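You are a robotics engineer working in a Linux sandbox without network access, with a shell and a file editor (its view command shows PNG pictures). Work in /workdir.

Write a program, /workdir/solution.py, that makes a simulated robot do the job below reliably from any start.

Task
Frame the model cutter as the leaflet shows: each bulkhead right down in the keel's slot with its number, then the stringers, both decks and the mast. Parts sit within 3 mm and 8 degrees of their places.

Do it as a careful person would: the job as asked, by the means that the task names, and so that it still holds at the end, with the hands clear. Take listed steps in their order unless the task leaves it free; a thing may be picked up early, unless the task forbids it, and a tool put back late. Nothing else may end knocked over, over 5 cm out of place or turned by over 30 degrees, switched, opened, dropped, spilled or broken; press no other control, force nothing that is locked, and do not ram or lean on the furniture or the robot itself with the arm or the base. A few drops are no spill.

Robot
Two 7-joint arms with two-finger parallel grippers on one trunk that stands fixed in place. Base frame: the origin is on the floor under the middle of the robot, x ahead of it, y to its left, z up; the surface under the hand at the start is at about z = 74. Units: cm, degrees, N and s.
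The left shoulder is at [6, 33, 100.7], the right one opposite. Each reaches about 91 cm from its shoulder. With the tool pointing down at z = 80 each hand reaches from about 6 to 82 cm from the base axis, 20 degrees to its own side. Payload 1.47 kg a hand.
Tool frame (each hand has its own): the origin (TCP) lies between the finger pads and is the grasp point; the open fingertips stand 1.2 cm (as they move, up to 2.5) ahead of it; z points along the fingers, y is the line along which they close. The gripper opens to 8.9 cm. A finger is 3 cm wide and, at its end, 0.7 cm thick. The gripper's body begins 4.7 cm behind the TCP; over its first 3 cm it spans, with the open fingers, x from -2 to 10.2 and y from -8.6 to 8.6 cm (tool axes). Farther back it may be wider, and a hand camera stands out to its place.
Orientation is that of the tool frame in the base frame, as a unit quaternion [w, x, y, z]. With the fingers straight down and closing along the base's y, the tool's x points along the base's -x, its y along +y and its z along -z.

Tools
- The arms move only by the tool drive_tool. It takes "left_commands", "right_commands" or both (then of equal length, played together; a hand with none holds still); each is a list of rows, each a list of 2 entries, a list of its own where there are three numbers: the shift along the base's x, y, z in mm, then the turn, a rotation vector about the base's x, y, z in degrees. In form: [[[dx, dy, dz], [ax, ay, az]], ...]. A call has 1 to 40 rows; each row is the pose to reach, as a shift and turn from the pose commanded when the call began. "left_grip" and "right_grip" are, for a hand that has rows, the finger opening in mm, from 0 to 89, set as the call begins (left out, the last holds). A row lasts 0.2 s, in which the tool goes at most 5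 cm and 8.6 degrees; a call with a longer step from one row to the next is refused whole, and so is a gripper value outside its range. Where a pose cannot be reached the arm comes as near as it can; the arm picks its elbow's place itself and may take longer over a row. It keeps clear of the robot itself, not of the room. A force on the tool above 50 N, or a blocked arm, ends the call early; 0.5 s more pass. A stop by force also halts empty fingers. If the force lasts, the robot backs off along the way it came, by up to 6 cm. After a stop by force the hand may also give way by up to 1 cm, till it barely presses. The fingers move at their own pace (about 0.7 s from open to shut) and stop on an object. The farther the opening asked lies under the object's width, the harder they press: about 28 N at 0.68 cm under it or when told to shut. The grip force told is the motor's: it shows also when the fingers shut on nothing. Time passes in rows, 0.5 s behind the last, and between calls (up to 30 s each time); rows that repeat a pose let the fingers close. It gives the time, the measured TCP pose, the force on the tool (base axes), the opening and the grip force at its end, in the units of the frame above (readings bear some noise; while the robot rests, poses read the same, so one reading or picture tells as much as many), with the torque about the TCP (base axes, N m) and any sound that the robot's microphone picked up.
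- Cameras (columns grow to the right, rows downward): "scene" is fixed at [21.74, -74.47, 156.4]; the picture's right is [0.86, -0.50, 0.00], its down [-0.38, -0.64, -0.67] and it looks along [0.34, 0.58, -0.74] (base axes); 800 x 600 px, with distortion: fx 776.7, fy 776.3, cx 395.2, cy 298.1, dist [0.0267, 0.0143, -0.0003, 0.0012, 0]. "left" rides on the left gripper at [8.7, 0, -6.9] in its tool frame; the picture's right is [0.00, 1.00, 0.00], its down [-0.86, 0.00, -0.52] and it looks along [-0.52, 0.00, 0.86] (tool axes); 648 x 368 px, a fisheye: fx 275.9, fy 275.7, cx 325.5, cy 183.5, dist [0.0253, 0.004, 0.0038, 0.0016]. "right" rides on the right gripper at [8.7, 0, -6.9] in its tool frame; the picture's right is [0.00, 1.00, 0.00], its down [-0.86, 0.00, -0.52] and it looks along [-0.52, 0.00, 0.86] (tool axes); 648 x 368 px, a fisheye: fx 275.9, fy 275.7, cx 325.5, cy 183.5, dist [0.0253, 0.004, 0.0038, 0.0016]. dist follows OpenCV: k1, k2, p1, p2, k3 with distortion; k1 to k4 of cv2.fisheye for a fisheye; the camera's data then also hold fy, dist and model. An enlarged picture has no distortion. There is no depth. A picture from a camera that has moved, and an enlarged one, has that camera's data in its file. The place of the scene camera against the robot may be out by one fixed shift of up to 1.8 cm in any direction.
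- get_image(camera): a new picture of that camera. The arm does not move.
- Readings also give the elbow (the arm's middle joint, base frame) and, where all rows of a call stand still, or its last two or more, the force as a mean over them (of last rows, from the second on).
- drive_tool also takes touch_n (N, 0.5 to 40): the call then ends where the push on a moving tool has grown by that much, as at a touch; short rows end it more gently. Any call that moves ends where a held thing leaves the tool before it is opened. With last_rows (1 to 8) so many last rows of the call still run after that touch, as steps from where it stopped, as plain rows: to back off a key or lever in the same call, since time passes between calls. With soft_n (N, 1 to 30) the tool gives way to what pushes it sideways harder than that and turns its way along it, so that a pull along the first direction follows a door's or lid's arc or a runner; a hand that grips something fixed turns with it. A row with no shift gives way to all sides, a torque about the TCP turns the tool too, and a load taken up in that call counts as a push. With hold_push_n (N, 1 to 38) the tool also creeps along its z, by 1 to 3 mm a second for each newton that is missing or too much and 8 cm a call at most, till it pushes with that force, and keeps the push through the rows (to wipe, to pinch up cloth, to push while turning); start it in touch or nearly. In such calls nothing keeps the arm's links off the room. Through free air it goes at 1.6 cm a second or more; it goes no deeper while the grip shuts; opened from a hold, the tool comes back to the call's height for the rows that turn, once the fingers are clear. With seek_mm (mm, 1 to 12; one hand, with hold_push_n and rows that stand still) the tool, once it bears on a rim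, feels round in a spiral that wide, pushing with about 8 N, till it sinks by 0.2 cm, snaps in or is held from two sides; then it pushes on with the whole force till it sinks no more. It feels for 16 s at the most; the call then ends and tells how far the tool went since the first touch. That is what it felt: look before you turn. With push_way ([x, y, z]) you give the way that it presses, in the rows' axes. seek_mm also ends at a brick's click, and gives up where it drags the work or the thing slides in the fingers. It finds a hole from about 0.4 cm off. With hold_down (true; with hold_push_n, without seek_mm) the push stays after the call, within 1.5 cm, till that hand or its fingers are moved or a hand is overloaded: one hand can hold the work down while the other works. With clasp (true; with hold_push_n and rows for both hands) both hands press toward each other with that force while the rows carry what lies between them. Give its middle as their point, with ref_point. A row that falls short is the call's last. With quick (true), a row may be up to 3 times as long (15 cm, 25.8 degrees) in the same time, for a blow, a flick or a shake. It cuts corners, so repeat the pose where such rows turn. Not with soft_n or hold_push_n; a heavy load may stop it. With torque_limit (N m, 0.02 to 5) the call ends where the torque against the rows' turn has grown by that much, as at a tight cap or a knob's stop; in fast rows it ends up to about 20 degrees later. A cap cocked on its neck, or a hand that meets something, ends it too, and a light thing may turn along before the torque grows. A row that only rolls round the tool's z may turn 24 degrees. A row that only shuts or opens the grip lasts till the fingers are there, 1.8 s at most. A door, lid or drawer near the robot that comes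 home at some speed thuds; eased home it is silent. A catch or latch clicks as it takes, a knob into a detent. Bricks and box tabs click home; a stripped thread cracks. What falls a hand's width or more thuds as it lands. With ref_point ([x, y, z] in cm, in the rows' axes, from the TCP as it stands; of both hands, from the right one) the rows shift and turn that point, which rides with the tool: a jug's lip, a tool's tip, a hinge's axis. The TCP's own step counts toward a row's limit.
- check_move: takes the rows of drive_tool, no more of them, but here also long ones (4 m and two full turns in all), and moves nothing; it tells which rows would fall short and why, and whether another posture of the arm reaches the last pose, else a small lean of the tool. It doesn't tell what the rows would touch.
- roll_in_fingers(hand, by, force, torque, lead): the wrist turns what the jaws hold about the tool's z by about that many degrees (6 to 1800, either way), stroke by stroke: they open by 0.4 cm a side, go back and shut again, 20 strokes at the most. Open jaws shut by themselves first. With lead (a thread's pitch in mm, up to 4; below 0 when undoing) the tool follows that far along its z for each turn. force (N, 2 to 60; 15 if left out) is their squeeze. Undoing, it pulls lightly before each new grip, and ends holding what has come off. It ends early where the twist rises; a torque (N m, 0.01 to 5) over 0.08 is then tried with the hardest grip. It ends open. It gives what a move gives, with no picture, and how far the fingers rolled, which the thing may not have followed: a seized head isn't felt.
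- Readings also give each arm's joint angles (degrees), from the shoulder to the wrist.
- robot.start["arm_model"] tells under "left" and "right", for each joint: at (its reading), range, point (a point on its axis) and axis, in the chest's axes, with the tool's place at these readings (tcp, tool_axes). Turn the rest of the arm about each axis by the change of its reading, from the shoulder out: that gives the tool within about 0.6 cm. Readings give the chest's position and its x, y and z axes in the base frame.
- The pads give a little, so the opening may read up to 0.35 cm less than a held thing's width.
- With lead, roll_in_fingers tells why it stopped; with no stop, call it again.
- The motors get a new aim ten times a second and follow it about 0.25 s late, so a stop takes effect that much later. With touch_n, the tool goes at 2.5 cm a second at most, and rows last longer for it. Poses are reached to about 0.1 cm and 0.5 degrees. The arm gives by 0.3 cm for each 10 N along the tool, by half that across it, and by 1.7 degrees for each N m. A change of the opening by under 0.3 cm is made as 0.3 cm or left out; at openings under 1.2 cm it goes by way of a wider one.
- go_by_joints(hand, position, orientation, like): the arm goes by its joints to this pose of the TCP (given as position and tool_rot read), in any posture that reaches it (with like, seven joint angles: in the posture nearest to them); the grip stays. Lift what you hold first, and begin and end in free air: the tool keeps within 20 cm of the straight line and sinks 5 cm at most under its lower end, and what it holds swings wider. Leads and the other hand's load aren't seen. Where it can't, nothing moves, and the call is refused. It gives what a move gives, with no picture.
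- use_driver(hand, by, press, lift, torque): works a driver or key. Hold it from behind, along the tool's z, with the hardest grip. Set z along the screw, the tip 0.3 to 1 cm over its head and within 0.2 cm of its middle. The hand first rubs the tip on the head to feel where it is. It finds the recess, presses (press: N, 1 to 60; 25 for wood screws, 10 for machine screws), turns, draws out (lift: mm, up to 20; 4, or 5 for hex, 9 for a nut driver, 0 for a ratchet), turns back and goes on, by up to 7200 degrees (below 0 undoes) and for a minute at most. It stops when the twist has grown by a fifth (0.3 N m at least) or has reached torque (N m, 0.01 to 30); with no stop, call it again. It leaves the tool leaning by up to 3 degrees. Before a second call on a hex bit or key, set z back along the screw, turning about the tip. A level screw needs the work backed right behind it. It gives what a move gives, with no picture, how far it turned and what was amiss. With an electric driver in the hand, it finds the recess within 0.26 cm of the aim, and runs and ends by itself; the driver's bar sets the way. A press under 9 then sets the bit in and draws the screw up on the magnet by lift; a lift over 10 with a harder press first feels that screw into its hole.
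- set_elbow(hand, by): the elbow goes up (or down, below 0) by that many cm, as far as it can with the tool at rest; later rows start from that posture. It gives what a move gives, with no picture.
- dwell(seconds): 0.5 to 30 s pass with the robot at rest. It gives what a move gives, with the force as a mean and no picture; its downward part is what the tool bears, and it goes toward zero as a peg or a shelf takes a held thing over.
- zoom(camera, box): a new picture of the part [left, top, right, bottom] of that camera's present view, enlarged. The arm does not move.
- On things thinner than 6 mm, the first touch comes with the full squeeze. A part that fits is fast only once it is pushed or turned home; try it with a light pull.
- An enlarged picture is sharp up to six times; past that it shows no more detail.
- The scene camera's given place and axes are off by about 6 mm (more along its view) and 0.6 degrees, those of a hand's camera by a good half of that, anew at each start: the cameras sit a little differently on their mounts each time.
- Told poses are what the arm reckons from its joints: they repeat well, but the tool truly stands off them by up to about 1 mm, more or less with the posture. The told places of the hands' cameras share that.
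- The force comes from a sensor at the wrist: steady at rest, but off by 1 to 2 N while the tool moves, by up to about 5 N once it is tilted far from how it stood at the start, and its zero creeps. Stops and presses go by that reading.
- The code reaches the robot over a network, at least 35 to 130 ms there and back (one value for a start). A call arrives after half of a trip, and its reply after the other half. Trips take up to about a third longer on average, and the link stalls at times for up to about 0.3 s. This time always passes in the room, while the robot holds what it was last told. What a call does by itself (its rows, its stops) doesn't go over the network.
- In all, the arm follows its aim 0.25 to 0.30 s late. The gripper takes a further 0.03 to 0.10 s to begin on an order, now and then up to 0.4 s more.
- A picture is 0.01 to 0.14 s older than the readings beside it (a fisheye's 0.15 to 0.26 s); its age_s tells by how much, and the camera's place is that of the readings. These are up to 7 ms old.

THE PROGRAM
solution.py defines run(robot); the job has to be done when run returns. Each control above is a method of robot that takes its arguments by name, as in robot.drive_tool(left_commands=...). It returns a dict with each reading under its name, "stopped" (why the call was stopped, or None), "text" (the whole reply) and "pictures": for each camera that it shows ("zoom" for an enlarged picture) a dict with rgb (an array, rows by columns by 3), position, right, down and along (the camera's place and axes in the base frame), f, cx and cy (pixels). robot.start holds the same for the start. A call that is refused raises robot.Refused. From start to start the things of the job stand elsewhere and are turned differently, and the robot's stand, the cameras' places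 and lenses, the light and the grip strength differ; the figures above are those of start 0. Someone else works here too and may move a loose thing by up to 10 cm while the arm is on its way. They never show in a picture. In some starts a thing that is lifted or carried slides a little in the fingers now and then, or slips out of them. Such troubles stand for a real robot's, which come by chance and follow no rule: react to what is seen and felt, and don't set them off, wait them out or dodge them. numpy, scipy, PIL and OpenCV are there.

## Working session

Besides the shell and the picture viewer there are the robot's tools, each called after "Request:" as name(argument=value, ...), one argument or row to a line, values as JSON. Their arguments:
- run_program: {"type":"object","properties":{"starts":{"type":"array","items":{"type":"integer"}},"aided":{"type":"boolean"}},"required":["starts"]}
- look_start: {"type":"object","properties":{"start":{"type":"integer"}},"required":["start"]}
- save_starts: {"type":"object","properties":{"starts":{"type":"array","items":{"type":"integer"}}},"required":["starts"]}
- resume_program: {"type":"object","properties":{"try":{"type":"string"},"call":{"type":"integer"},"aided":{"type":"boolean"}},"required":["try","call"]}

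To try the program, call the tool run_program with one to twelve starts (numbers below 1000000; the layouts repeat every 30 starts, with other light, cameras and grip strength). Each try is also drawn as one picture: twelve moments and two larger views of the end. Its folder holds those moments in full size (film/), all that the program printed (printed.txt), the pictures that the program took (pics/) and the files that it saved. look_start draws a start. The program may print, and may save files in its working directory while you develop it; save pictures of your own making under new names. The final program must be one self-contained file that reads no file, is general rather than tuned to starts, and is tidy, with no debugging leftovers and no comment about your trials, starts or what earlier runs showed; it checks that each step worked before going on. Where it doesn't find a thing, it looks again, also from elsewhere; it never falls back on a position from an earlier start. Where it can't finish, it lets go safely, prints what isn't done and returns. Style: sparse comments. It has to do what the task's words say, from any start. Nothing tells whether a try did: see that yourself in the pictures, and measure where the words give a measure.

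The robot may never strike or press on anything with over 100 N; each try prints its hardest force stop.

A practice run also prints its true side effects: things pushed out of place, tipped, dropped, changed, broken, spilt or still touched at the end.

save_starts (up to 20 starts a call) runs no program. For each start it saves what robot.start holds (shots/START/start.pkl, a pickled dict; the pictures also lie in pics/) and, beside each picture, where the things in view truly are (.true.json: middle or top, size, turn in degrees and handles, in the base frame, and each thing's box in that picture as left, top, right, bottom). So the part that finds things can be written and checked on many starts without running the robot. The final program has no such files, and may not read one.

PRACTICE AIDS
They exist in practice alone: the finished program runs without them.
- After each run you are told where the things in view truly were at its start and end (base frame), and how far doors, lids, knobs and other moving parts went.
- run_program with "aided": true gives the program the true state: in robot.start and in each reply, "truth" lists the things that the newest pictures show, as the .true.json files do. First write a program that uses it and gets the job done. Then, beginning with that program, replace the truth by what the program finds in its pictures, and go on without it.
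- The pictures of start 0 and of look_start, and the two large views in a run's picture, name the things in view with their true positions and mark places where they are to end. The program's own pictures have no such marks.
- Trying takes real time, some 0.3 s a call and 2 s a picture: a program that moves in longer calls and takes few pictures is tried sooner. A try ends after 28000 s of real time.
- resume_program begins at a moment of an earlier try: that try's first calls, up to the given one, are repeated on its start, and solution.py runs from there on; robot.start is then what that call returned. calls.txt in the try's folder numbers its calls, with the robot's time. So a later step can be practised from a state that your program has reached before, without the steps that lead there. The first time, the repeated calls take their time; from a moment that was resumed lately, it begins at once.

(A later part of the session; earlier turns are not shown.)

```bash
pkill -f dev/psim.py; cd /workdir; ls; wc -l src/*.py; cat src/i_build.py
```

```text
dev
old
pics
runs
shots
solution.py
src
start0
   255 src/a_geom.py
   113 src/b_models.py
   448 src/c_view.py
   189 src/d_arm.py
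   187 src/e_things.py
   160 src/f_bench.py
   247 src/g_survey.py
   137 src/h_plan.py
   141 src/h_push.py
   350 src/i_build.py
  2227 total


# ---------------------------------------------------------------- building

NUDGES = np.r_[[(0, 0), (0, 0)], circle(0, 0, 0.15, 4)]


class Builder(Surveyor):
    def locate(self, arm, part):
        """Corrects the pose of a part that should be in front of the open hand; tells whether it is there."""
        view = arm.look(part.centre + 1.2 * (apply(part.pose, part.corners) - part.centre))
        frame = turned(shift(*part.centre), arm.pose) if part.holder in self.arms else shift(*part.centre)
        play, offset = 0.4 if part.in_doubt else 1, inverse(frame) @ part.pose
        moves = lattice(spread(play, 0.1), spread(play, 0.1), 0, 0, 0, (0,) if part.in_doubt else (-3, 0, 3))
        share, frame = settle([view], Shape().add(part.shape, offset), frame, moves, (0.3, 0.3, 0.03, 0.3, 0.3, 2),
                              self.scenery(arm, part))
        note('locate', part.name, share, show(inverse(part.pose) @ frame @ offset))  # dev
        if part.holder is self.rack: s, p = self.refit(arm, [view], self.rack, 0.6); note('  rack', s, show(inverse(self.rack.pose) @ p))  # dev
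        LOG[-1].update(part=frame @ offset, name=part.name)  # dev
        if share > 0.5:
            part.put(frame @ offset, part.holder)
        return share > 0.5

    def grasp(self, arm, part, grip):
        """Closes the hand on the part, from HOVER in front of it. It backs out again if that does not work."""
        goal, gape = part.pose @ grip.tool, min(grip.width + GAPE, 8.9)
        stopped = arm.move(goal @ shift(z=-3), settle=0, opening=gape, touch_n=5)
        if not stopped and arm.move(goal @ shift(z=0.1), pace=0.2, touch_n=4):
            stopped = (inverse(goal) @ arm.pose)[2, 3] < -0.6
            arm.move(arm.aim @ shift(z=min(tip_length(gape) - tip_length(grip.width), 0) - 0.04), pace=0.2)
        for opening in (grip.width - 0.7, 0) if grip.width > 2 else (0,):
            stopped = stopped or arm.grip(opening) or not max(0.15, grip.width - 0.4) < arm.opening < grip.width + 0.25
        error = inverse(arm.pose) @ goal
        note('grasp', stopped, grip.width, arm.opening, show(error), arm.force)  # dev
        if stopped:
            arm.grip(gape)
            arm.move(goal @ shift(z=-HOVER), pace=1)
            for other in part.grips:
                other.cost += 2 * (other is grip or (grip.width > 2 and abs(other.width - grip.width) < 0.1))
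            return False
        part.holder, part.offset = arm, shift(error[0, 3], 0, error[2, 3]) @ inverse(grip.tool)
        part.gripped, part.measured, part.attempts = part.offset, False, 0
        return True

    def pick(self, part, arm, grip):
        part.haunts = part.haunts[:1] + [part.pose]
        self.take_turn(arm)
        self.travel(arm, part.pose @ grip.tool @ shift(z=-HOVER))
        arm.grip(8.9)
        if not (self.locate(arm, part) and self.grasp(arm, part, grip)):
            self.search(part)
            raise Trouble(f"the {part.name} was not as it had been")
        stopped = arm.move(shift(z=HOVER) @ arm.aim, pace=0.7, settle=0)
        if stopped:
            raise Trouble(f"the {part.name} was not lifted: {stopped}")

    def steady(self, arm, view, part):
        """Refits a held part in its own hand's picture; tells whether it is still held as it was."""
        if not arm.holding:
            raise Trouble(f"the {part.name} has slipped out")
        held, down = Shape().add(part.shape, part.gripped), -arm.pose[2, :3]
        aside = 0.02 if part.axis is not None and abs(part.gripped[0, :3] @ part.axis) > 0.7 else 0.2
        tool = nearby([view], held, arm.pose, lattice(0, spread(0.2, 0.02), 0, 0, 0, 0), count=1)[0]
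        slides = [np.r_[slide * down + x * X, 0, 0, 0] for slide in np.arange(-0.3, 2.5, 0.04) for x in spread(aside, 0.05)]
        share, tool = settle([view], held, tool, slides, (aside / 4, 0.05, 0.1, 0.3, 1, 0.3))
        note('held', part.name, share, show(inverse(arm.pose) @ tool))  # dev
        LOG[-1].update(part=tool @ part.gripped, name=part.name)  # dev
        if share < 0.45 or gap(tool, arm.pose)[0] > 0.2:
            return False
        part.put(tool @ part.gripped, arm)
        return True

    def measure(self, arm, part):
        """Finds how a part lies in the fingers, with the other hand's camera looking at it from the side."""
        helper, hand = self.other(arm), blocks(hand_boxes(arm.opening))

        def merit(yaw):
            eye = (helper.facing(part.centre, 28, downward(yaw, 22)) @ helper.eye)[:3, 3]
            shown = ~hand.hides(apply(part.offset, part.cloud[::5]), apply(inverse(arm.pose), eye))
            ray = unit(part.centre - eye)
            return shown.mean() * (0.3 + abs(ray @ arm.pose[:3, 1])) + 0.3 * ray @ unit(part.centre - helper.shoulder)

        yaws = sorted(heading(arm.pose[:3, 1]) + np.arange(0, 360, 30), key=merit, reverse=True)
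        for choice in (yaws[:4], yaws[2:7]):
            if not self.viewpoint(helper, part.centre, 28, choice, 22):
                continue
            own, side = (hand.look(around(part.centre - 2 * Z, 4 + np.ptp(part.corners) / 2)) for hand in (arm, helper))
            if not arm.holding:
                raise Trouble(f"the {part.name} has slipped out")
            (first, ours), (second, theirs) = self.refit(arm, [own], self.keel, 0.4), self.refit(helper, [side], self.keel, 0.4)
            if min(first, second) > 0.6:
                self.keel.put(ours)
                side.told = ours @ inverse(theirs) @ side.told
            side.screen = self.scenery(helper, part).add(side.screen)
            pads = arm.pose @ shift(z=tip_length(arm.opening) - 1)
            held, found = Shape().add(part.shape, inverse(pads) @ arm.pose @ part.gripped), []
            for angle in sorted(spread(48, 3), key=abs):
                pose = pads @ turn(Y, angle)
                moves = lattice(spread(1.2, 0.15), 0, spread(1.8, 0.15), 0, 0, 0) + np.r_[-pose[2, :3] * (1, 0, 1), 0, 0, 0]
                pose = fit([side], held, nearby([side], held, pose, moves, count=1)[0], (0.3, 0.05, 0.3, 1, 3, 1))
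                found.append((evidence([side], held, pose, None), pose))
            poses = [fit([own, side], held, pose, (0.3, 0.1, 0.3, 1, 2, 1))
                     for _, pose in sorted(found, key=first_item, reverse=True)[:4]]
            pose = max(poses, key=lambda pose: evidence([own, side], held, pose, None))
            note('measure', part.name, first, second, show(inverse(ours) @ theirs), support([own], held, pose), support([side], held, pose), show(inverse(pads) @ pose))  # dev
            LOG[-1].update(part=pose @ inverse(pads) @ arm.pose @ part.gripped, name=part.name, told=side.told)  # dev
            LOG[-2].update(part=LOG[-1]['part'], name=part.name)  # dev
            if support([side], held, pose, None, 1.5)[0] > 0.5:
                part.put(pose @ inverse(pads) @ arm.pose @ part.gripped, arm)
                part.gripped, part.in_doubt, part.measured = part.offset, False, True
                return
        part.in_doubt = False
        raise Trouble(f"cannot see how the {part.name} lies in the fingers")

    def hand_over(self, part, giver, grip, meeting):
        taker = self.other(giver)
        self.park(taker)
        self.travel(giver, meeting @ inverse(part.offset))
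        if not self.steady(giver, giver.look(apply(part.pose, part.corners)), part) and not part.measured:
            return self.measure(giver, part)
        part.in_doubt = True
        self.travel(taker, part.pose @ grip.tool @ shift(z=-HOVER))
        taker.grip(8.9)
        if not giver.holding:
            raise Trouble(f"the {part.name} has slipped out")
        if not (self.locate(taker, part) and self.grasp(taker, part, grip)):
            return self.measure(giver, part)
        giver.grip(giver.opening + GAPE)
        giver.move(giver.aim @ shift(z=-HOVER), pace=0.7)
        return None

    def sight(self, arm, part, place):
        """Finds the keel and the held part in one picture; tells whether the part is still held as it was."""
        view = arm.look(np.r_[apply(part.pose, part.corners), around((self.keel.pose @ place)[:3, 3], 5)])
        steady = self.steady(arm, view, part)
        share, keel = self.refit(arm, [view], self.keel, 0.6)
        note('  keel', share, show(inverse(self.keel.pose) @ keel))  # dev
        LOG[-1].update(keel=keel)  # dev
        if share < 0.6:
            self.hunt([self.keel], self.keel.centre)
            raise Trouble("the keel was not where it had been")
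        self.keel.put(keel)
        return steady

    def insert(self, part, arm, place, drop):
        def over(up, nudge=(0, 0)):
            return shift(*nudge, up) @ self.keel.pose @ place @ inverse(part.offset)

        def height():
            return part.centre[2] - apply(self.keel.pose @ place, part.middle)[2]

        def back_off():
            arm.move(shift(z=HOVER - height()) @ arm.aim, pace=0.7)
            return self.measure(arm, part)

        self.take_turn(arm)
        self.travel(arm, over(HOVER))
        trusted = part.measured and not part.in_doubt
        if not (self.sight(arm, part, place) or trusted) or part.in_doubt:
            return self.measure(arm, part)
        if arm.move(over(part.mouth + 1), touch_n=5) or not (self.sight(arm, part, place) or trusted):
            return back_off()
        nudge = NUDGES[part.blocked % len(NUDGES)]
        arm.move(over(part.mouth + 0.6, nudge), pace=0.3, settle=1)
        stopped = arm.move(over(drop or -0.6, nudge), pace=0.13, touch_n=8)
        note('  push', nudge, drop, show(inverse(self.keel.pose @ place) @ part.pose), arm.force, bool(stopped))  # dev
        if height() > drop + 0.25 and arm.holding:
            part.blocked += 1
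            return back_off()
        arm.grip(max(arm.opening + RELEASE, 1.25))
        part.put(self.keel.pose @ place, self.keel)
        arm.move(arm.aim @ shift(z=2 - HOVER), pace=0.7)
        if drop:
            self.press(arm, part)
        arm.grip(8.9)
        if not self.seated(arm, arm.look(apply(part.pose, 1.3 * part.corners)), part):
            self.search(part)
        return None

    def press(self, arm, part):
        """Pushes a bulkhead right down with the shut fingers."""
        top = part.pose @ shift(z=part.corners[:, 2].max() + tip_length(0))
        pose = min((top @ downward(yaw) for yaw in (0, 180)), key=lambda pose: gap(pose, arm.aim)[1])
        if gap(pose, arm.aim)[1] < 35 and arm.reaches(pose, shift(z=5) @ pose):
            arm.move(shift(z=2.5) @ pose, opening=0, touch_n=5)
            arm.move(shift(z=-0.4) @ pose, pace=0.25, touch_n=5)
            note('  press', show(inverse(pose) @ arm.pose))  # dev
            arm.move(shift(z=4) @ pose)

    def seated(self, arm, view, part):
        """Whether the picture shows the part in its place."""
        place = self.refit(arm, [view], self.keel, 0.3)[1] @ part.offset
        moves = lattice(spread(0.6, 0.05), spread(0.1, 0.05), np.arange(0, 0.9, 0.1), 0, 0, 0)
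        share, pose = settle([view], part.shape, place, moves, (0.05, 0.05, 0.05, 0.5, 0.5, 1), self.scenery(arm, part))
        distance, angle = gap(place, pose)
        note('SEATED', part.name, share, show(inverse(place) @ pose))  # dev
        LOG[-1].update(part=pose, name=part.name)  # dev
        return share > 0.55 and distance < 0.2 and angle < 4

    def set_down(self, part, arm):
        """Lays a held part as flat as it will go on the barest place among the kit."""
        points, corners = self.obstacles(), box_corners(self.outline(arm))
        spots = [spot for spot in itertools.product(*[np.arange(*ends, 2.0) for ends in AREA])
                 if cv2.pointPolygonTest(self.ground, spot, True) > 2]
        bareness = cKDTree(points[:, :2]).query(spots)[0]
        ways = []
        for k, yaw, lean in itertools.product(np.argsort(-bareness)[:40], range(0, 360, 45), LEANS):
            pose = downward(yaw, lean)
            centre, low = apply(pose @ part.offset, part.middle), apply(pose, corners)[:, 2].min()
            ways.append((centre[2] - low - bareness[k], shift(*(spots[k] - centre[:2]), TABLE - low) @ pose))
        self.take_turn(arm)
        for _, pose in sorted(ways, key=first_item):
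            if (self.room(arm, pose, points) > 1 and self.overreach(apply(pose, corners)) < 0
                    and arm.reaches(pose, shift(z=HOVER) @ pose)):
                self.travel(arm, shift(z=HOVER) @ pose)
                arm.move(shift(z=-1) @ pose, touch_n=3)
                arm.grip(arm.opening + 2)
                part.lose()
                return arm.move(shift(z=HOVER) @ arm.aim)
        raise Trouble(f"there is no room to set the {part.name} down")

    def make_room(self, part):
        """For a part that no hand can take: picks up what hems it in, or drags it into the open."""
        loose = [other for other in self.known(part) if other in self.parts and other.holder is not self.keel]
        if part in self.bulkheads and any(Plan(self, other).takeable() for other in loose if other in self.bulkheads):
            raise Deferred(f"the {part.name} has to wait for the other bulkheads")
        for other in [other for other in loose if Plan(self, part, without=other).takeable()]:
            self.search(other)
            if way := Plan(self, other).first_grip():
                note('UNBLOCK', other.name)  # dev
                return self.pick(other, *way)
        plan = Plan(self, part)
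        for move in itertools.islice(plan.drags(), 12):
            if way := plan.presser(move):
                self.drag(*way, move)
                return self.search(part)
        self.search(part)
        raise Trouble(f"no hand can take the {part.name}")

    def drag(self, arm, pose, move):
        """Sets the shut fingertips on a part and draws it along."""
        note('DRAG', show(pose), move)  # dev
        self.take_turn(arm)
        arm.grip(0)
        self.travel(arm, shift(z=HOVER) @ pose)
        if not arm.move(shift(z=0.6) @ pose, touch_n=4) and arm.move(shift(z=-0.5) @ pose, pace=0.1, touch_n=2.5):
            note('  touched', show(inverse(pose) @ arm.pose), arm.force)  # dev
            arm.move(shift(*move) @ arm.aim, pace=0.3, settle=0, hold_push_n=4)
        note('  dragged', show(inverse(pose) @ arm.pose), arm.force)  # dev
        arm.move(shift(z=HOVER) @ arm.aim, pace=0.7)

    def advance(self, part):
        """Takes the next step that the part needs."""
        for other in self.parts:
            if other is not part and other.holder in self.arms:
                return self.set_down(other, other.holder)
        if part.offset is None:
            return self.search(part)
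        plan, arm = Plan(self, part), part.holder
        if arm not in self.arms:
            way = plan.first_grip()
            if way is None:
                return self.make_room(part)
            note('PICK', part.name, way[0].side, way[1].cost, way[1].width, show(way[1].tool), tilt(part.pose @ way[1].tool))  # dev
            return self.pick(part, *way)
        held = Grip(inverse(part.offset), arm.opening, play=0)
        part.attempts += 1
        if part.attempts <= 6:
            if way := plan.landing(arm, held):
                return self.insert(part, arm, *way)
            if way := plan.handover(arm, held, 1) or plan.handover(arm, held, 2):
                note('PASS', part.name, way[0].cost, way[0].width, show(way[0].tool), show(way[1]))  # dev
                return self.hand_over(part, arm, *way)
        note('SET DOWN', part.name, part.attempts)  # dev
        return self.set_down(part, arm)

    def regroup(self):
        """After a mishap: notes a part that is gone and gets the hands into free air."""
        for arm in self.arms:
            for part in self.on(arm):
                if not arm.holding:
                    part.lose()
            if clearance(self.outline(arm), arm.pose, self.obstacles()) < 1.5 or arm.pose[2, 3] < TABLE + 7:
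                arm.move(shift(z=HOVER - 2) @ arm.aim, pace=0.7, touch_n=10)

    def fit_part(self, part):
        mishaps = []
        for _ in range(30):
            if part.holder is self.keel or any(mishaps.count(mishap) > 2 for mishap in mishaps):
                break
            try:
                self.advance(part)
            except Trouble as trouble:
                print(trouble)
                note('TROUBLE', trouble)  # dev
                mishaps += [str(trouble)] * (3 if isinstance(trouble, Deferred) else 1)
                self.regroup()
        if part.holder in self.arms:
            self.set_down(part, part.holder)

    def review(self, parts):
        """Looks along the keel from both sides. A part that does not show in its place is searched for."""
        unseen = [part for part in parts if part.holder is self.keel]
        along = heading(self.keel.pose[:3, 0])
        for yaw, x in itertools.product((along + 60, along + 240), (-13, 0, 13)):
            near = [part for part in unseen if abs(part.offset[0, 3] - x) < 6.5]
            point = apply(self.keel.pose, (x, 0, 8))
            arm = self.nearer_arm(point)
            if near and self.viewpoint(arm, point, 27, (yaw, yaw + 60, yaw - 30, yaw + 90)):
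                view = arm.look(around(point, 10))
                unseen = [part for part in unseen if part not in near or not self.seated(arm, view, part)]
        for part in unseen:
            with contextlib.suppress(Trouble):
                self.search(part)

    def build(self):
        self.survey()
        on_top = []
        for stage in (self.bulkheads, self.stringers, self.decks, [self.mast]):
            due = stage if stage is self.bulkheads else on_top + stage
            for _ in range(3):
                for part in due:
                    self.fit_part(part)
                self.review(due)
                if all(part.holder is self.keel for part in due):
                    break
            else:
                raise Trouble("a part cannot be fitted")
            on_top = [part for part in due if part not in self.bulkheads]

    def stand_clear(self, arm):
        """Lets go of what the hand still holds, gently, and takes the hand away."""
        for part in self.on(arm):
            arm.move(shift(z=TABLE - arm.pose[2, 3]) @ arm.aim, touch_n=3)
            arm.grip(arm.opening + 2)
            part.lose()
        self.regroup()
        self.park(arm)


def run(robot):
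    builder = Builder(robot)
    WORLD.append(builder)  # dev
    for step in [builder.build] + [functools.partial(builder.stand_clear, arm) for arm in builder.arms]:
        try:
            step()
        except Trouble as trouble:
            print(f"giving up: {trouble}")
    missing = [part.name for part in builder.parts if part.holder is not builder.keel]
    print("not done: " + ", ".join(missing) if missing else "the cutter is framed")
```

```bash
cd /workdir; cat src/h_plan.py src/h_push.py
```

```text
# ---------------------------------------------------------------- choosing grips

HOVER = 8.0
GAPE = 1.3
RELEASE = 0.8
MEETINGS = [(44, 4), (44, -12), (54, 4)]


def tilt(pose):
    return np.degrees(np.arccos(max(min(-pose[2, 2], 1), -1)))


def closing_boxes(width, gape):
    return np.r_[hand_boxes(width), hand_boxes(min(width + gape, 8.9))]


class Plan:
    """The ways in which a part can get to its place, from where it lies or from the hand that has it."""

    def __init__(self, bench, part, pose=None, without=None):
        self.bench, self.part, self.pose = bench, part, part.pose if pose is None else pose
        self.points, self.places = bench.obstacles(part, without), bench.places(part)
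        extent = apply(self.pose, part.corners)
        self.beside = self.points[np.all((self.points > extent.min(0) - 2) & (self.points < extent.max(0) + 2), 1)]
        self.beyond = max(bench.overreach(apply(self.pose, part.middle)) + 2.5, 0)
        for name in ("has_room", "can_take", "drop", "finishers"):
            setattr(self, name, functools.lru_cache(None)(getattr(self, name)))

    def strain(self, arm, pose):
        """How awkward a pose is: leaning, far back, with the camera outward, or on the other arm's side."""
        position = pose[:3, 3]
        outward = pose[:3, 0] @ unit(position - self.bench.keel.pose[:3, 3] + 10 * X)
        return (tilt(pose) / 20 + 0.4 * outward + max(self.bench.overreach(position) + 3, 0) / 2
                + 0.5 * (arm is not self.bench.nearer_arm(position)))

    def free(self, boxes, pose, margin, beyond=0.0):
        corners = apply(pose, box_corners(boxes))
        return (corners[:, 2].min() > TABLE + margin and self.bench.overreach(corners) < beyond
                and all(clearance(boxes, pose, points) > margin for points in (self.beside, self.points))
                and self.bench.fenced(boxes, pose) > 0)

    def has_room(self, grip):
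        pose = self.pose @ grip.tool
        return (self.free(closing_boxes(grip.width, GAPE), pose @ shift(z=-0.25), 0.1, self.beyond)
                and self.free(hand_boxes(8.9), pose @ shift(z=-HOVER), 0.5, self.beyond))

    def can_take(self, arm, grip):
        pose = self.pose @ grip.tool
        return self.has_room(grip) and arm.reaches(pose, pose @ shift(z=-HOVER), shift(z=HOVER) @ pose)

    def drop(self, arm, grip, k):
        """How far over the k-th place the fingers have to let go; None if that is too far or out of reach."""
        pose, boxes = self.bench.keel.pose @ self.places[k] @ grip.tool, closing_boxes(grip.width, RELEASE)

        def free(height):
            return self.free(boxes, shift(z=height) @ pose @ shift(z=grip.play), 0.02 + 0.4 * grip.play)

        if not (all(free(self.part.slack + up) for up in (0, 2, 4)) and arm.reaches(pose, shift(z=HOVER) @ pose)):
            return None
        heights = np.r_[np.arange(self.part.slack, 0, -0.1), 0]
        return min(itertools.takewhile(free, heights))

    def endings(self, arm, grip):
        """The places at which this grip has the hand fairly upright, each with its cost."""
        poses = [(self.bench.keel.pose @ place @ grip.tool, k) for k, place in enumerate(self.places)]
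        return [(self.strain(arm, pose), k) for pose, k in poses if tilt(pose) < 62]

    def landing(self, arm, grip):
        """The best place for a part held like this and the height to let go at, or None."""
        for _, k in sorted(self.endings(arm, grip)):
            if self.drop(arm, grip, k) is not None:
                return self.places[k], self.drop(arm, grip, k)
        return None

    def finishers(self, arm):
        """The best grips with which this arm can fit the part."""
        ways = [(grip.cost + min(ends)[0], grip) for grip in self.part.grips if (ends := self.endings(arm, grip))]
        return list(itertools.islice((grip for _, grip in sorted(ways, key=first_item) if self.landing(arm, grip)), 40))

    def takes(self):
        """The arms and grips that have the hand fairly upright where the part lies, each with its cost."""
        return [(grip.cost + self.strain(arm, pose), arm, grip) for grip in self.part.grips
                if tilt(pose := self.pose @ grip.tool) < 62 for arm in self.bench.arms]

    def takeable(self):
        return any(self.can_take(arm, grip) for grip in self.part.grips if tilt(self.pose @ grip.tool) < 62
                   for arm in self.bench.arms)

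    def first_grip(self):
        """The arm and the grip to pick the part up with, or None. One that needs no handover comes first."""
        takes = self.takes()
        direct = [(cost + more, arm, grip, k) for cost, arm, grip in takes for more, k in self.endings(arm, grip)]
        for _, arm, grip, k in sorted(direct, key=first_item):
            if self.can_take(arm, grip) and self.drop(arm, grip, k) is not None:
                return arm, grip
        ways = (way for _, *way in sorted(takes, key=first_item) if self.can_take(*way))
        ways = list(itertools.islice(ways, 24))
        for hops, (arm, grip) in itertools.product((1, 2), ways):
            if self.handover(arm, grip, hops):
                return arm, grip
        return ways[0] if ways else None

    def handover(self, giver, held, hops):
        """The other hand's grip and a pose of the part for passing it on, if that many handovers lead to its place."""
        taker = self.bench.other(giver)
        grips = self.finishers(taker) if hops == 1 else sorted(self.part.grips, key=lambda grip: grip.cost)
        giving = closing_boxes(held.width, GAPE)
        for grip in grips:
            if (separation(giving, held.tool, closing_boxes(grip.width, GAPE), grip.tool) > 0.35
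                    and separation(giving, held.tool, hand_boxes(8.9), grip.tool @ shift(z=-HOVER)) > 1
                    and (hops == 1 or self.handover(taker, grip, 1))):
                meeting = self.meeting({giver: held, taker: grip})
                if meeting is not None:
                    return grip, meeting
        return None

    def meeting(self, grips):
        """A pose of the part in free air at which each arm can have its grip, or None."""
        right, left = (apply(grips[arm].tool, -20 * Z) for arm in self.bench.arms)
        facing, ways = swivel(left - right, Y) @ shift(*-self.part.middle), []
        for roll, yaw in itertools.product(range(0, 360, 30), (0, 25, -25)):
            pose = turn(Z, yaw) @ turn(Y, roll) @ facing
            tilts = [tilt(pose @ grip.tool) for grip in grips.values()]
            if max(tilts) < 100:
                ways += [(sum(tilts) / 30 + abs(yaw) / 40 + height / 6 + k, shift(*spot, TABLE + height) @ pose)
                         for k, spot in enumerate(MEETINGS) for height in (17, 23, 30)]
        load, hand = np.array([(self.part.corners.min(0), self.part.corners.max(0))]), hand_boxes(8.9)
        ways = [(cost + self.part.attempts // 2 * np.sin(k * self.part.attempts), pose) for k, (cost, pose) in enumerate(ways)]
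        for _, pose in sorted(ways, key=first_item)[:80]:
            tools = [(arm, pose @ grip.tool, pose @ grip.tool @ shift(z=-HOVER)) for arm, grip in grips.items()]
            if (self.free(load, pose, 2.5) and all(self.free(hand, tool, 2.5) for _, tool, _ in tools)
                    and all(self.bench.aloft(apply(tool, box_corners(hand))) for _, tool, _ in tools)
                    and all(arm.reaches(*poses) for arm, *poses in tools)):
                return pose
        return None


# ---------------------------------------------------------------- pushing a fallen part into the open

STRIDE = 0.5
TILTS = {step: np.array([np.eye(3)] + [turn((x, y, 0), step)[:3, :3] for x, y in circle(0, 0, 1, 8)]) for step in (4, 1)}
PUSHERS = [(2, 0), (2, 180), (0, 90), (0, 270), (0, 0), (0, 180)]


def leeway(boxes, pose, way, points):
    """How far boxes that are given in the frame `pose` can go this way before they meet each of the points."""
    enter, leave = -np.inf, np.inf
    for (offset, half), ray in zip(box_offsets(boxes, pose, points, np.inf), np.float32(way @ pose[:3, :3] + 1e-9)):
        enter, leave = np.maximum(enter, offset / ray - half / abs(ray)), np.minimum(leave, offset / ray + half / abs(ray))
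    return np.where((enter < leave) & (leave > 0), enter, np.inf).min(0)


class Relief:
    """The height of the table and of the things that stand on it, millimetre by millimetre."""

    def __init__(self, things):
        self.heights = np.full((1200, 1200), TABLE, np.float32)
        solids = [apply(frame, np.r_[np.c_[outline, np.full(len(outline), low)], np.c_[outline, np.full(len(outline), high)]])
                  for frame, outline, low, high in together(things).solids]
        for corners in sorted(solids, key=lambda corners: corners[:, 2].max()):
            cv2.fillConvexPoly(self.heights, cv2.convexHull(self.cells(corners)), corners[:, 2].max())

    @staticmethod
    def cells(points):
        return np.clip(np.int32(10 * (points[..., :2] + (0, 75))), 0, 1199)

    def depth(self, points):
        cells = self.cells(points)
        return (self.heights[cells[..., 1], cells[..., 0]] - points[..., 2]).max(-1)

    def rested(self, pose, cloud):
        """The pose in which a body with these points comes to lie, tilting about its middle."""
        for tilts in TILTS.values():
            best = None
            while best != 0:
                points = apply(pose, cloud)
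                middle = points.mean(0)
                depths = self.depth((points - middle) @ tilts.transpose(0, 2, 1) + middle)
                best = np.argmin(depths + 0.01 * (np.arange(9) > 0))
                pose = shift(z=depths[best]) @ about(middle, frame_of((0, 0, 0), tilts[best].T)) @ pose
        return pose


class Push(Plan):
    """The ways of pushing a part that no hand can take, with the fingertips behind it."""

    def __init__(self, bench, part):
        super().__init__(bench, part)
        standing = [thing for thing in bench.known(part) if thing.holder is None]
        self.relief, self.aloft = Relief(standing), together(bench.known(part, *standing))
        self.tall = self.points[self.points[:, 2] > TABLE + 5]
        middle = part.cloud.mean(0)
        self.cloud = middle + (part.cloud[::2] - middle) * 0.95

    def track(self, way):
        """The poses that the part goes through when it is pushed this way, as far as it can go."""
        poses, back = [self.pose], max(self.bench.overreach(apply(self.pose, self.cloud)), 0)
        while len(poses) < 28 / STRIDE:
            pose = shift(*STRIDE * way) @ poses[-1]
            points = apply(pose, self.cloud)
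            if (self.relief.depth(points) > 0.55 or self.bench.overreach(points) > back + 0.5
                    or cv2.pointPolygonTest(self.bench.ground, points.mean(0)[:2], True) < -2):
                break
            poses.append(self.relief.rested(pose, self.cloud))
        path = np.concatenate([apply(pose, self.cloud) for pose in poses])
        snags = self.aloft.hides(path, path + 0.001).reshape(len(poses), -1).sum(1)
        return poses[:np.argmax(np.r_[snags, np.inf] > snags[0] + 2)]

    def hands(self, way, level):
        """Openings and poses of the hand with its fingertips at this height behind the part, the steadiest first."""
        cloud = apply(self.pose, self.part.cloud)
        rear = cloud.mean(0) + ((cloud - cloud.mean(0)) @ way).min() * way
        rays = (rear - self.tall) * (1, 1, 0)
        away = unit(rays[np.linalg.norm(rays, axis=1).argmin()])
        if self.bench.overreach(rear) > -2:
            away = -X
        roll = way * np.sign(np.cross(Z, away) @ way)
        leans = [np.eye(4)] + [turn(axis, lean) for lean in (16, 32, 48) for axis in (roll, np.cross(Z, away))]
        for lean, aside, (opening, yaw) in itertools.product(leans, (0, 1.2, -1.2), PUSHERS):
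            boxes, attitude = hand_boxes(opening), lean @ downward(heading(way) + yaw)
            tips = apply(attitude, box_corners(boxes[-8:]))
            tip = np.r_[tips[tips[:, 2] < tips[:, 2].min() + 0.5, :2].mean(0), tips[:, 2].min()]
            pose = shift(*np.r_[rear[:2], level] - tip - 9 * way + aside * np.cross(Z, way)) @ attitude
            room = leeway(boxes, pose, way, cloud)
            if room.min() < 16 and leeway(boxes, shift(z=0.2) @ pose, way, cloud).min() < room.min() + 0.25:
                start = shift(*(room.min() - 0.6) * way) @ pose
                if all(self.free(boxes, shift(z=up) @ start, 0.12, self.beyond) for up in (0, 2, 5)):
                    yield opening, start, room.argmin()

    def pushes(self, way):
        """For ever longer pushes this way: the part's poses, the arm, its opening and its first and last poses."""
        poses, done = self.track(way), 3
        cloud = apply(self.pose, self.part.cloud)
        along, across = (cloud - cloud.mean(0)) @ way, (cloud - cloud.mean(0)) @ np.cross(Z, way)
        rear = cloud[(along < along[np.abs(across) < 1].min() + 0.4) & (np.abs(across) < 1), 2].max()
        for level in sorted({max(rear - overlap, TABLE + 0.17) for overlap in (3, 1, 0.35)}):
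            for opening, start, touched in self.hands(way, level) if done < len(poses) else ():
                boxes = hand_boxes(opening)
                room = leeway(boxes + ((-0.12,), (0.12,)), start, way, self.points).min()
                rim = self.part.cloud[np.linalg.norm(cloud - cloud[touched], axis=1) < 0.6]
                for count in range(done + 1, len(poses) + 1, 2):
                    length = 0.6 + (apply(poses[count - 1], rim) - apply(self.pose, rim)).mean(0) @ way
                    end = shift(*length * way) @ start
                    if (length > room or apply(poses[count - 2], rim)[:, 2].max() < level + 0.1
                            or not self.free(boxes, shift(z=3) @ end, 0.12, self.beyond)):
                        break
                    arms = [arm for arm in self.bench.arms if arm.reaches(start, end, shift(z=HOVER) @ start)]
                    if not arms:
                        break
                    done = count + 1
                    yield poses[:count], (arms[0], opening, start, end)
                if done >= len(poses):
                    return

    def openness(self, pose):
        """How much room there is for a hand round the part."""
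        centre = apply(pose, self.part.middle)
        return (min(np.linalg.norm((self.tall - centre)[:, :2], axis=1).min(), 3 - self.bench.overreach(centre), 10)
                + min(np.linalg.norm((self.points - centre)[:, :2], axis=1).min(), 6) / 2)

    def best(self, least):
        """The shortest push after which the part can be taken, else one that gives it more room; or None."""
        bearings = [heading(stand.pose[:3, 0]) + turned for stand in (self.bench.keel, self.bench.rack) for turned in (0, 180)]
        bearings += list(bearings[0] + np.r_[-5, 5, 175, 185, 18:163:24, 198:343:24])
        tried = [bearing for centre, bearing in self.part.pushed if np.linalg.norm(centre - self.part.centre) < 1.5]
        bearings = [bearing for bearing in bearings if all(abs(wrap(bearing - old)) > 20 for old in tried)]
        pushes = [push for bearing in bearings for push in self.pushes(apply(turn(Z, bearing), X))]
        self.count = len(pushes), sum(len(self.track(apply(turn(Z, b), X))) > 3 for b in bearings)  # dev
        for poses, push in sorted(pushes, key=lambda push: len(push[0])):
            if all(Plan(self.bench, self.part, squared(self.part, pose)).takeable() for pose in poses[:-4:-2]):
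                self.why = 'T'  # dev
                return push
        gains = [(self.openness(poses[-1]) - self.openness(self.pose) + 0.02 * len(poses), push) for poses, push in pushes]
        gain, push = max(gains + [(least, None)], key=first_item)
        self.why = f'G{gain:.1f}'  # dev
        return push
```

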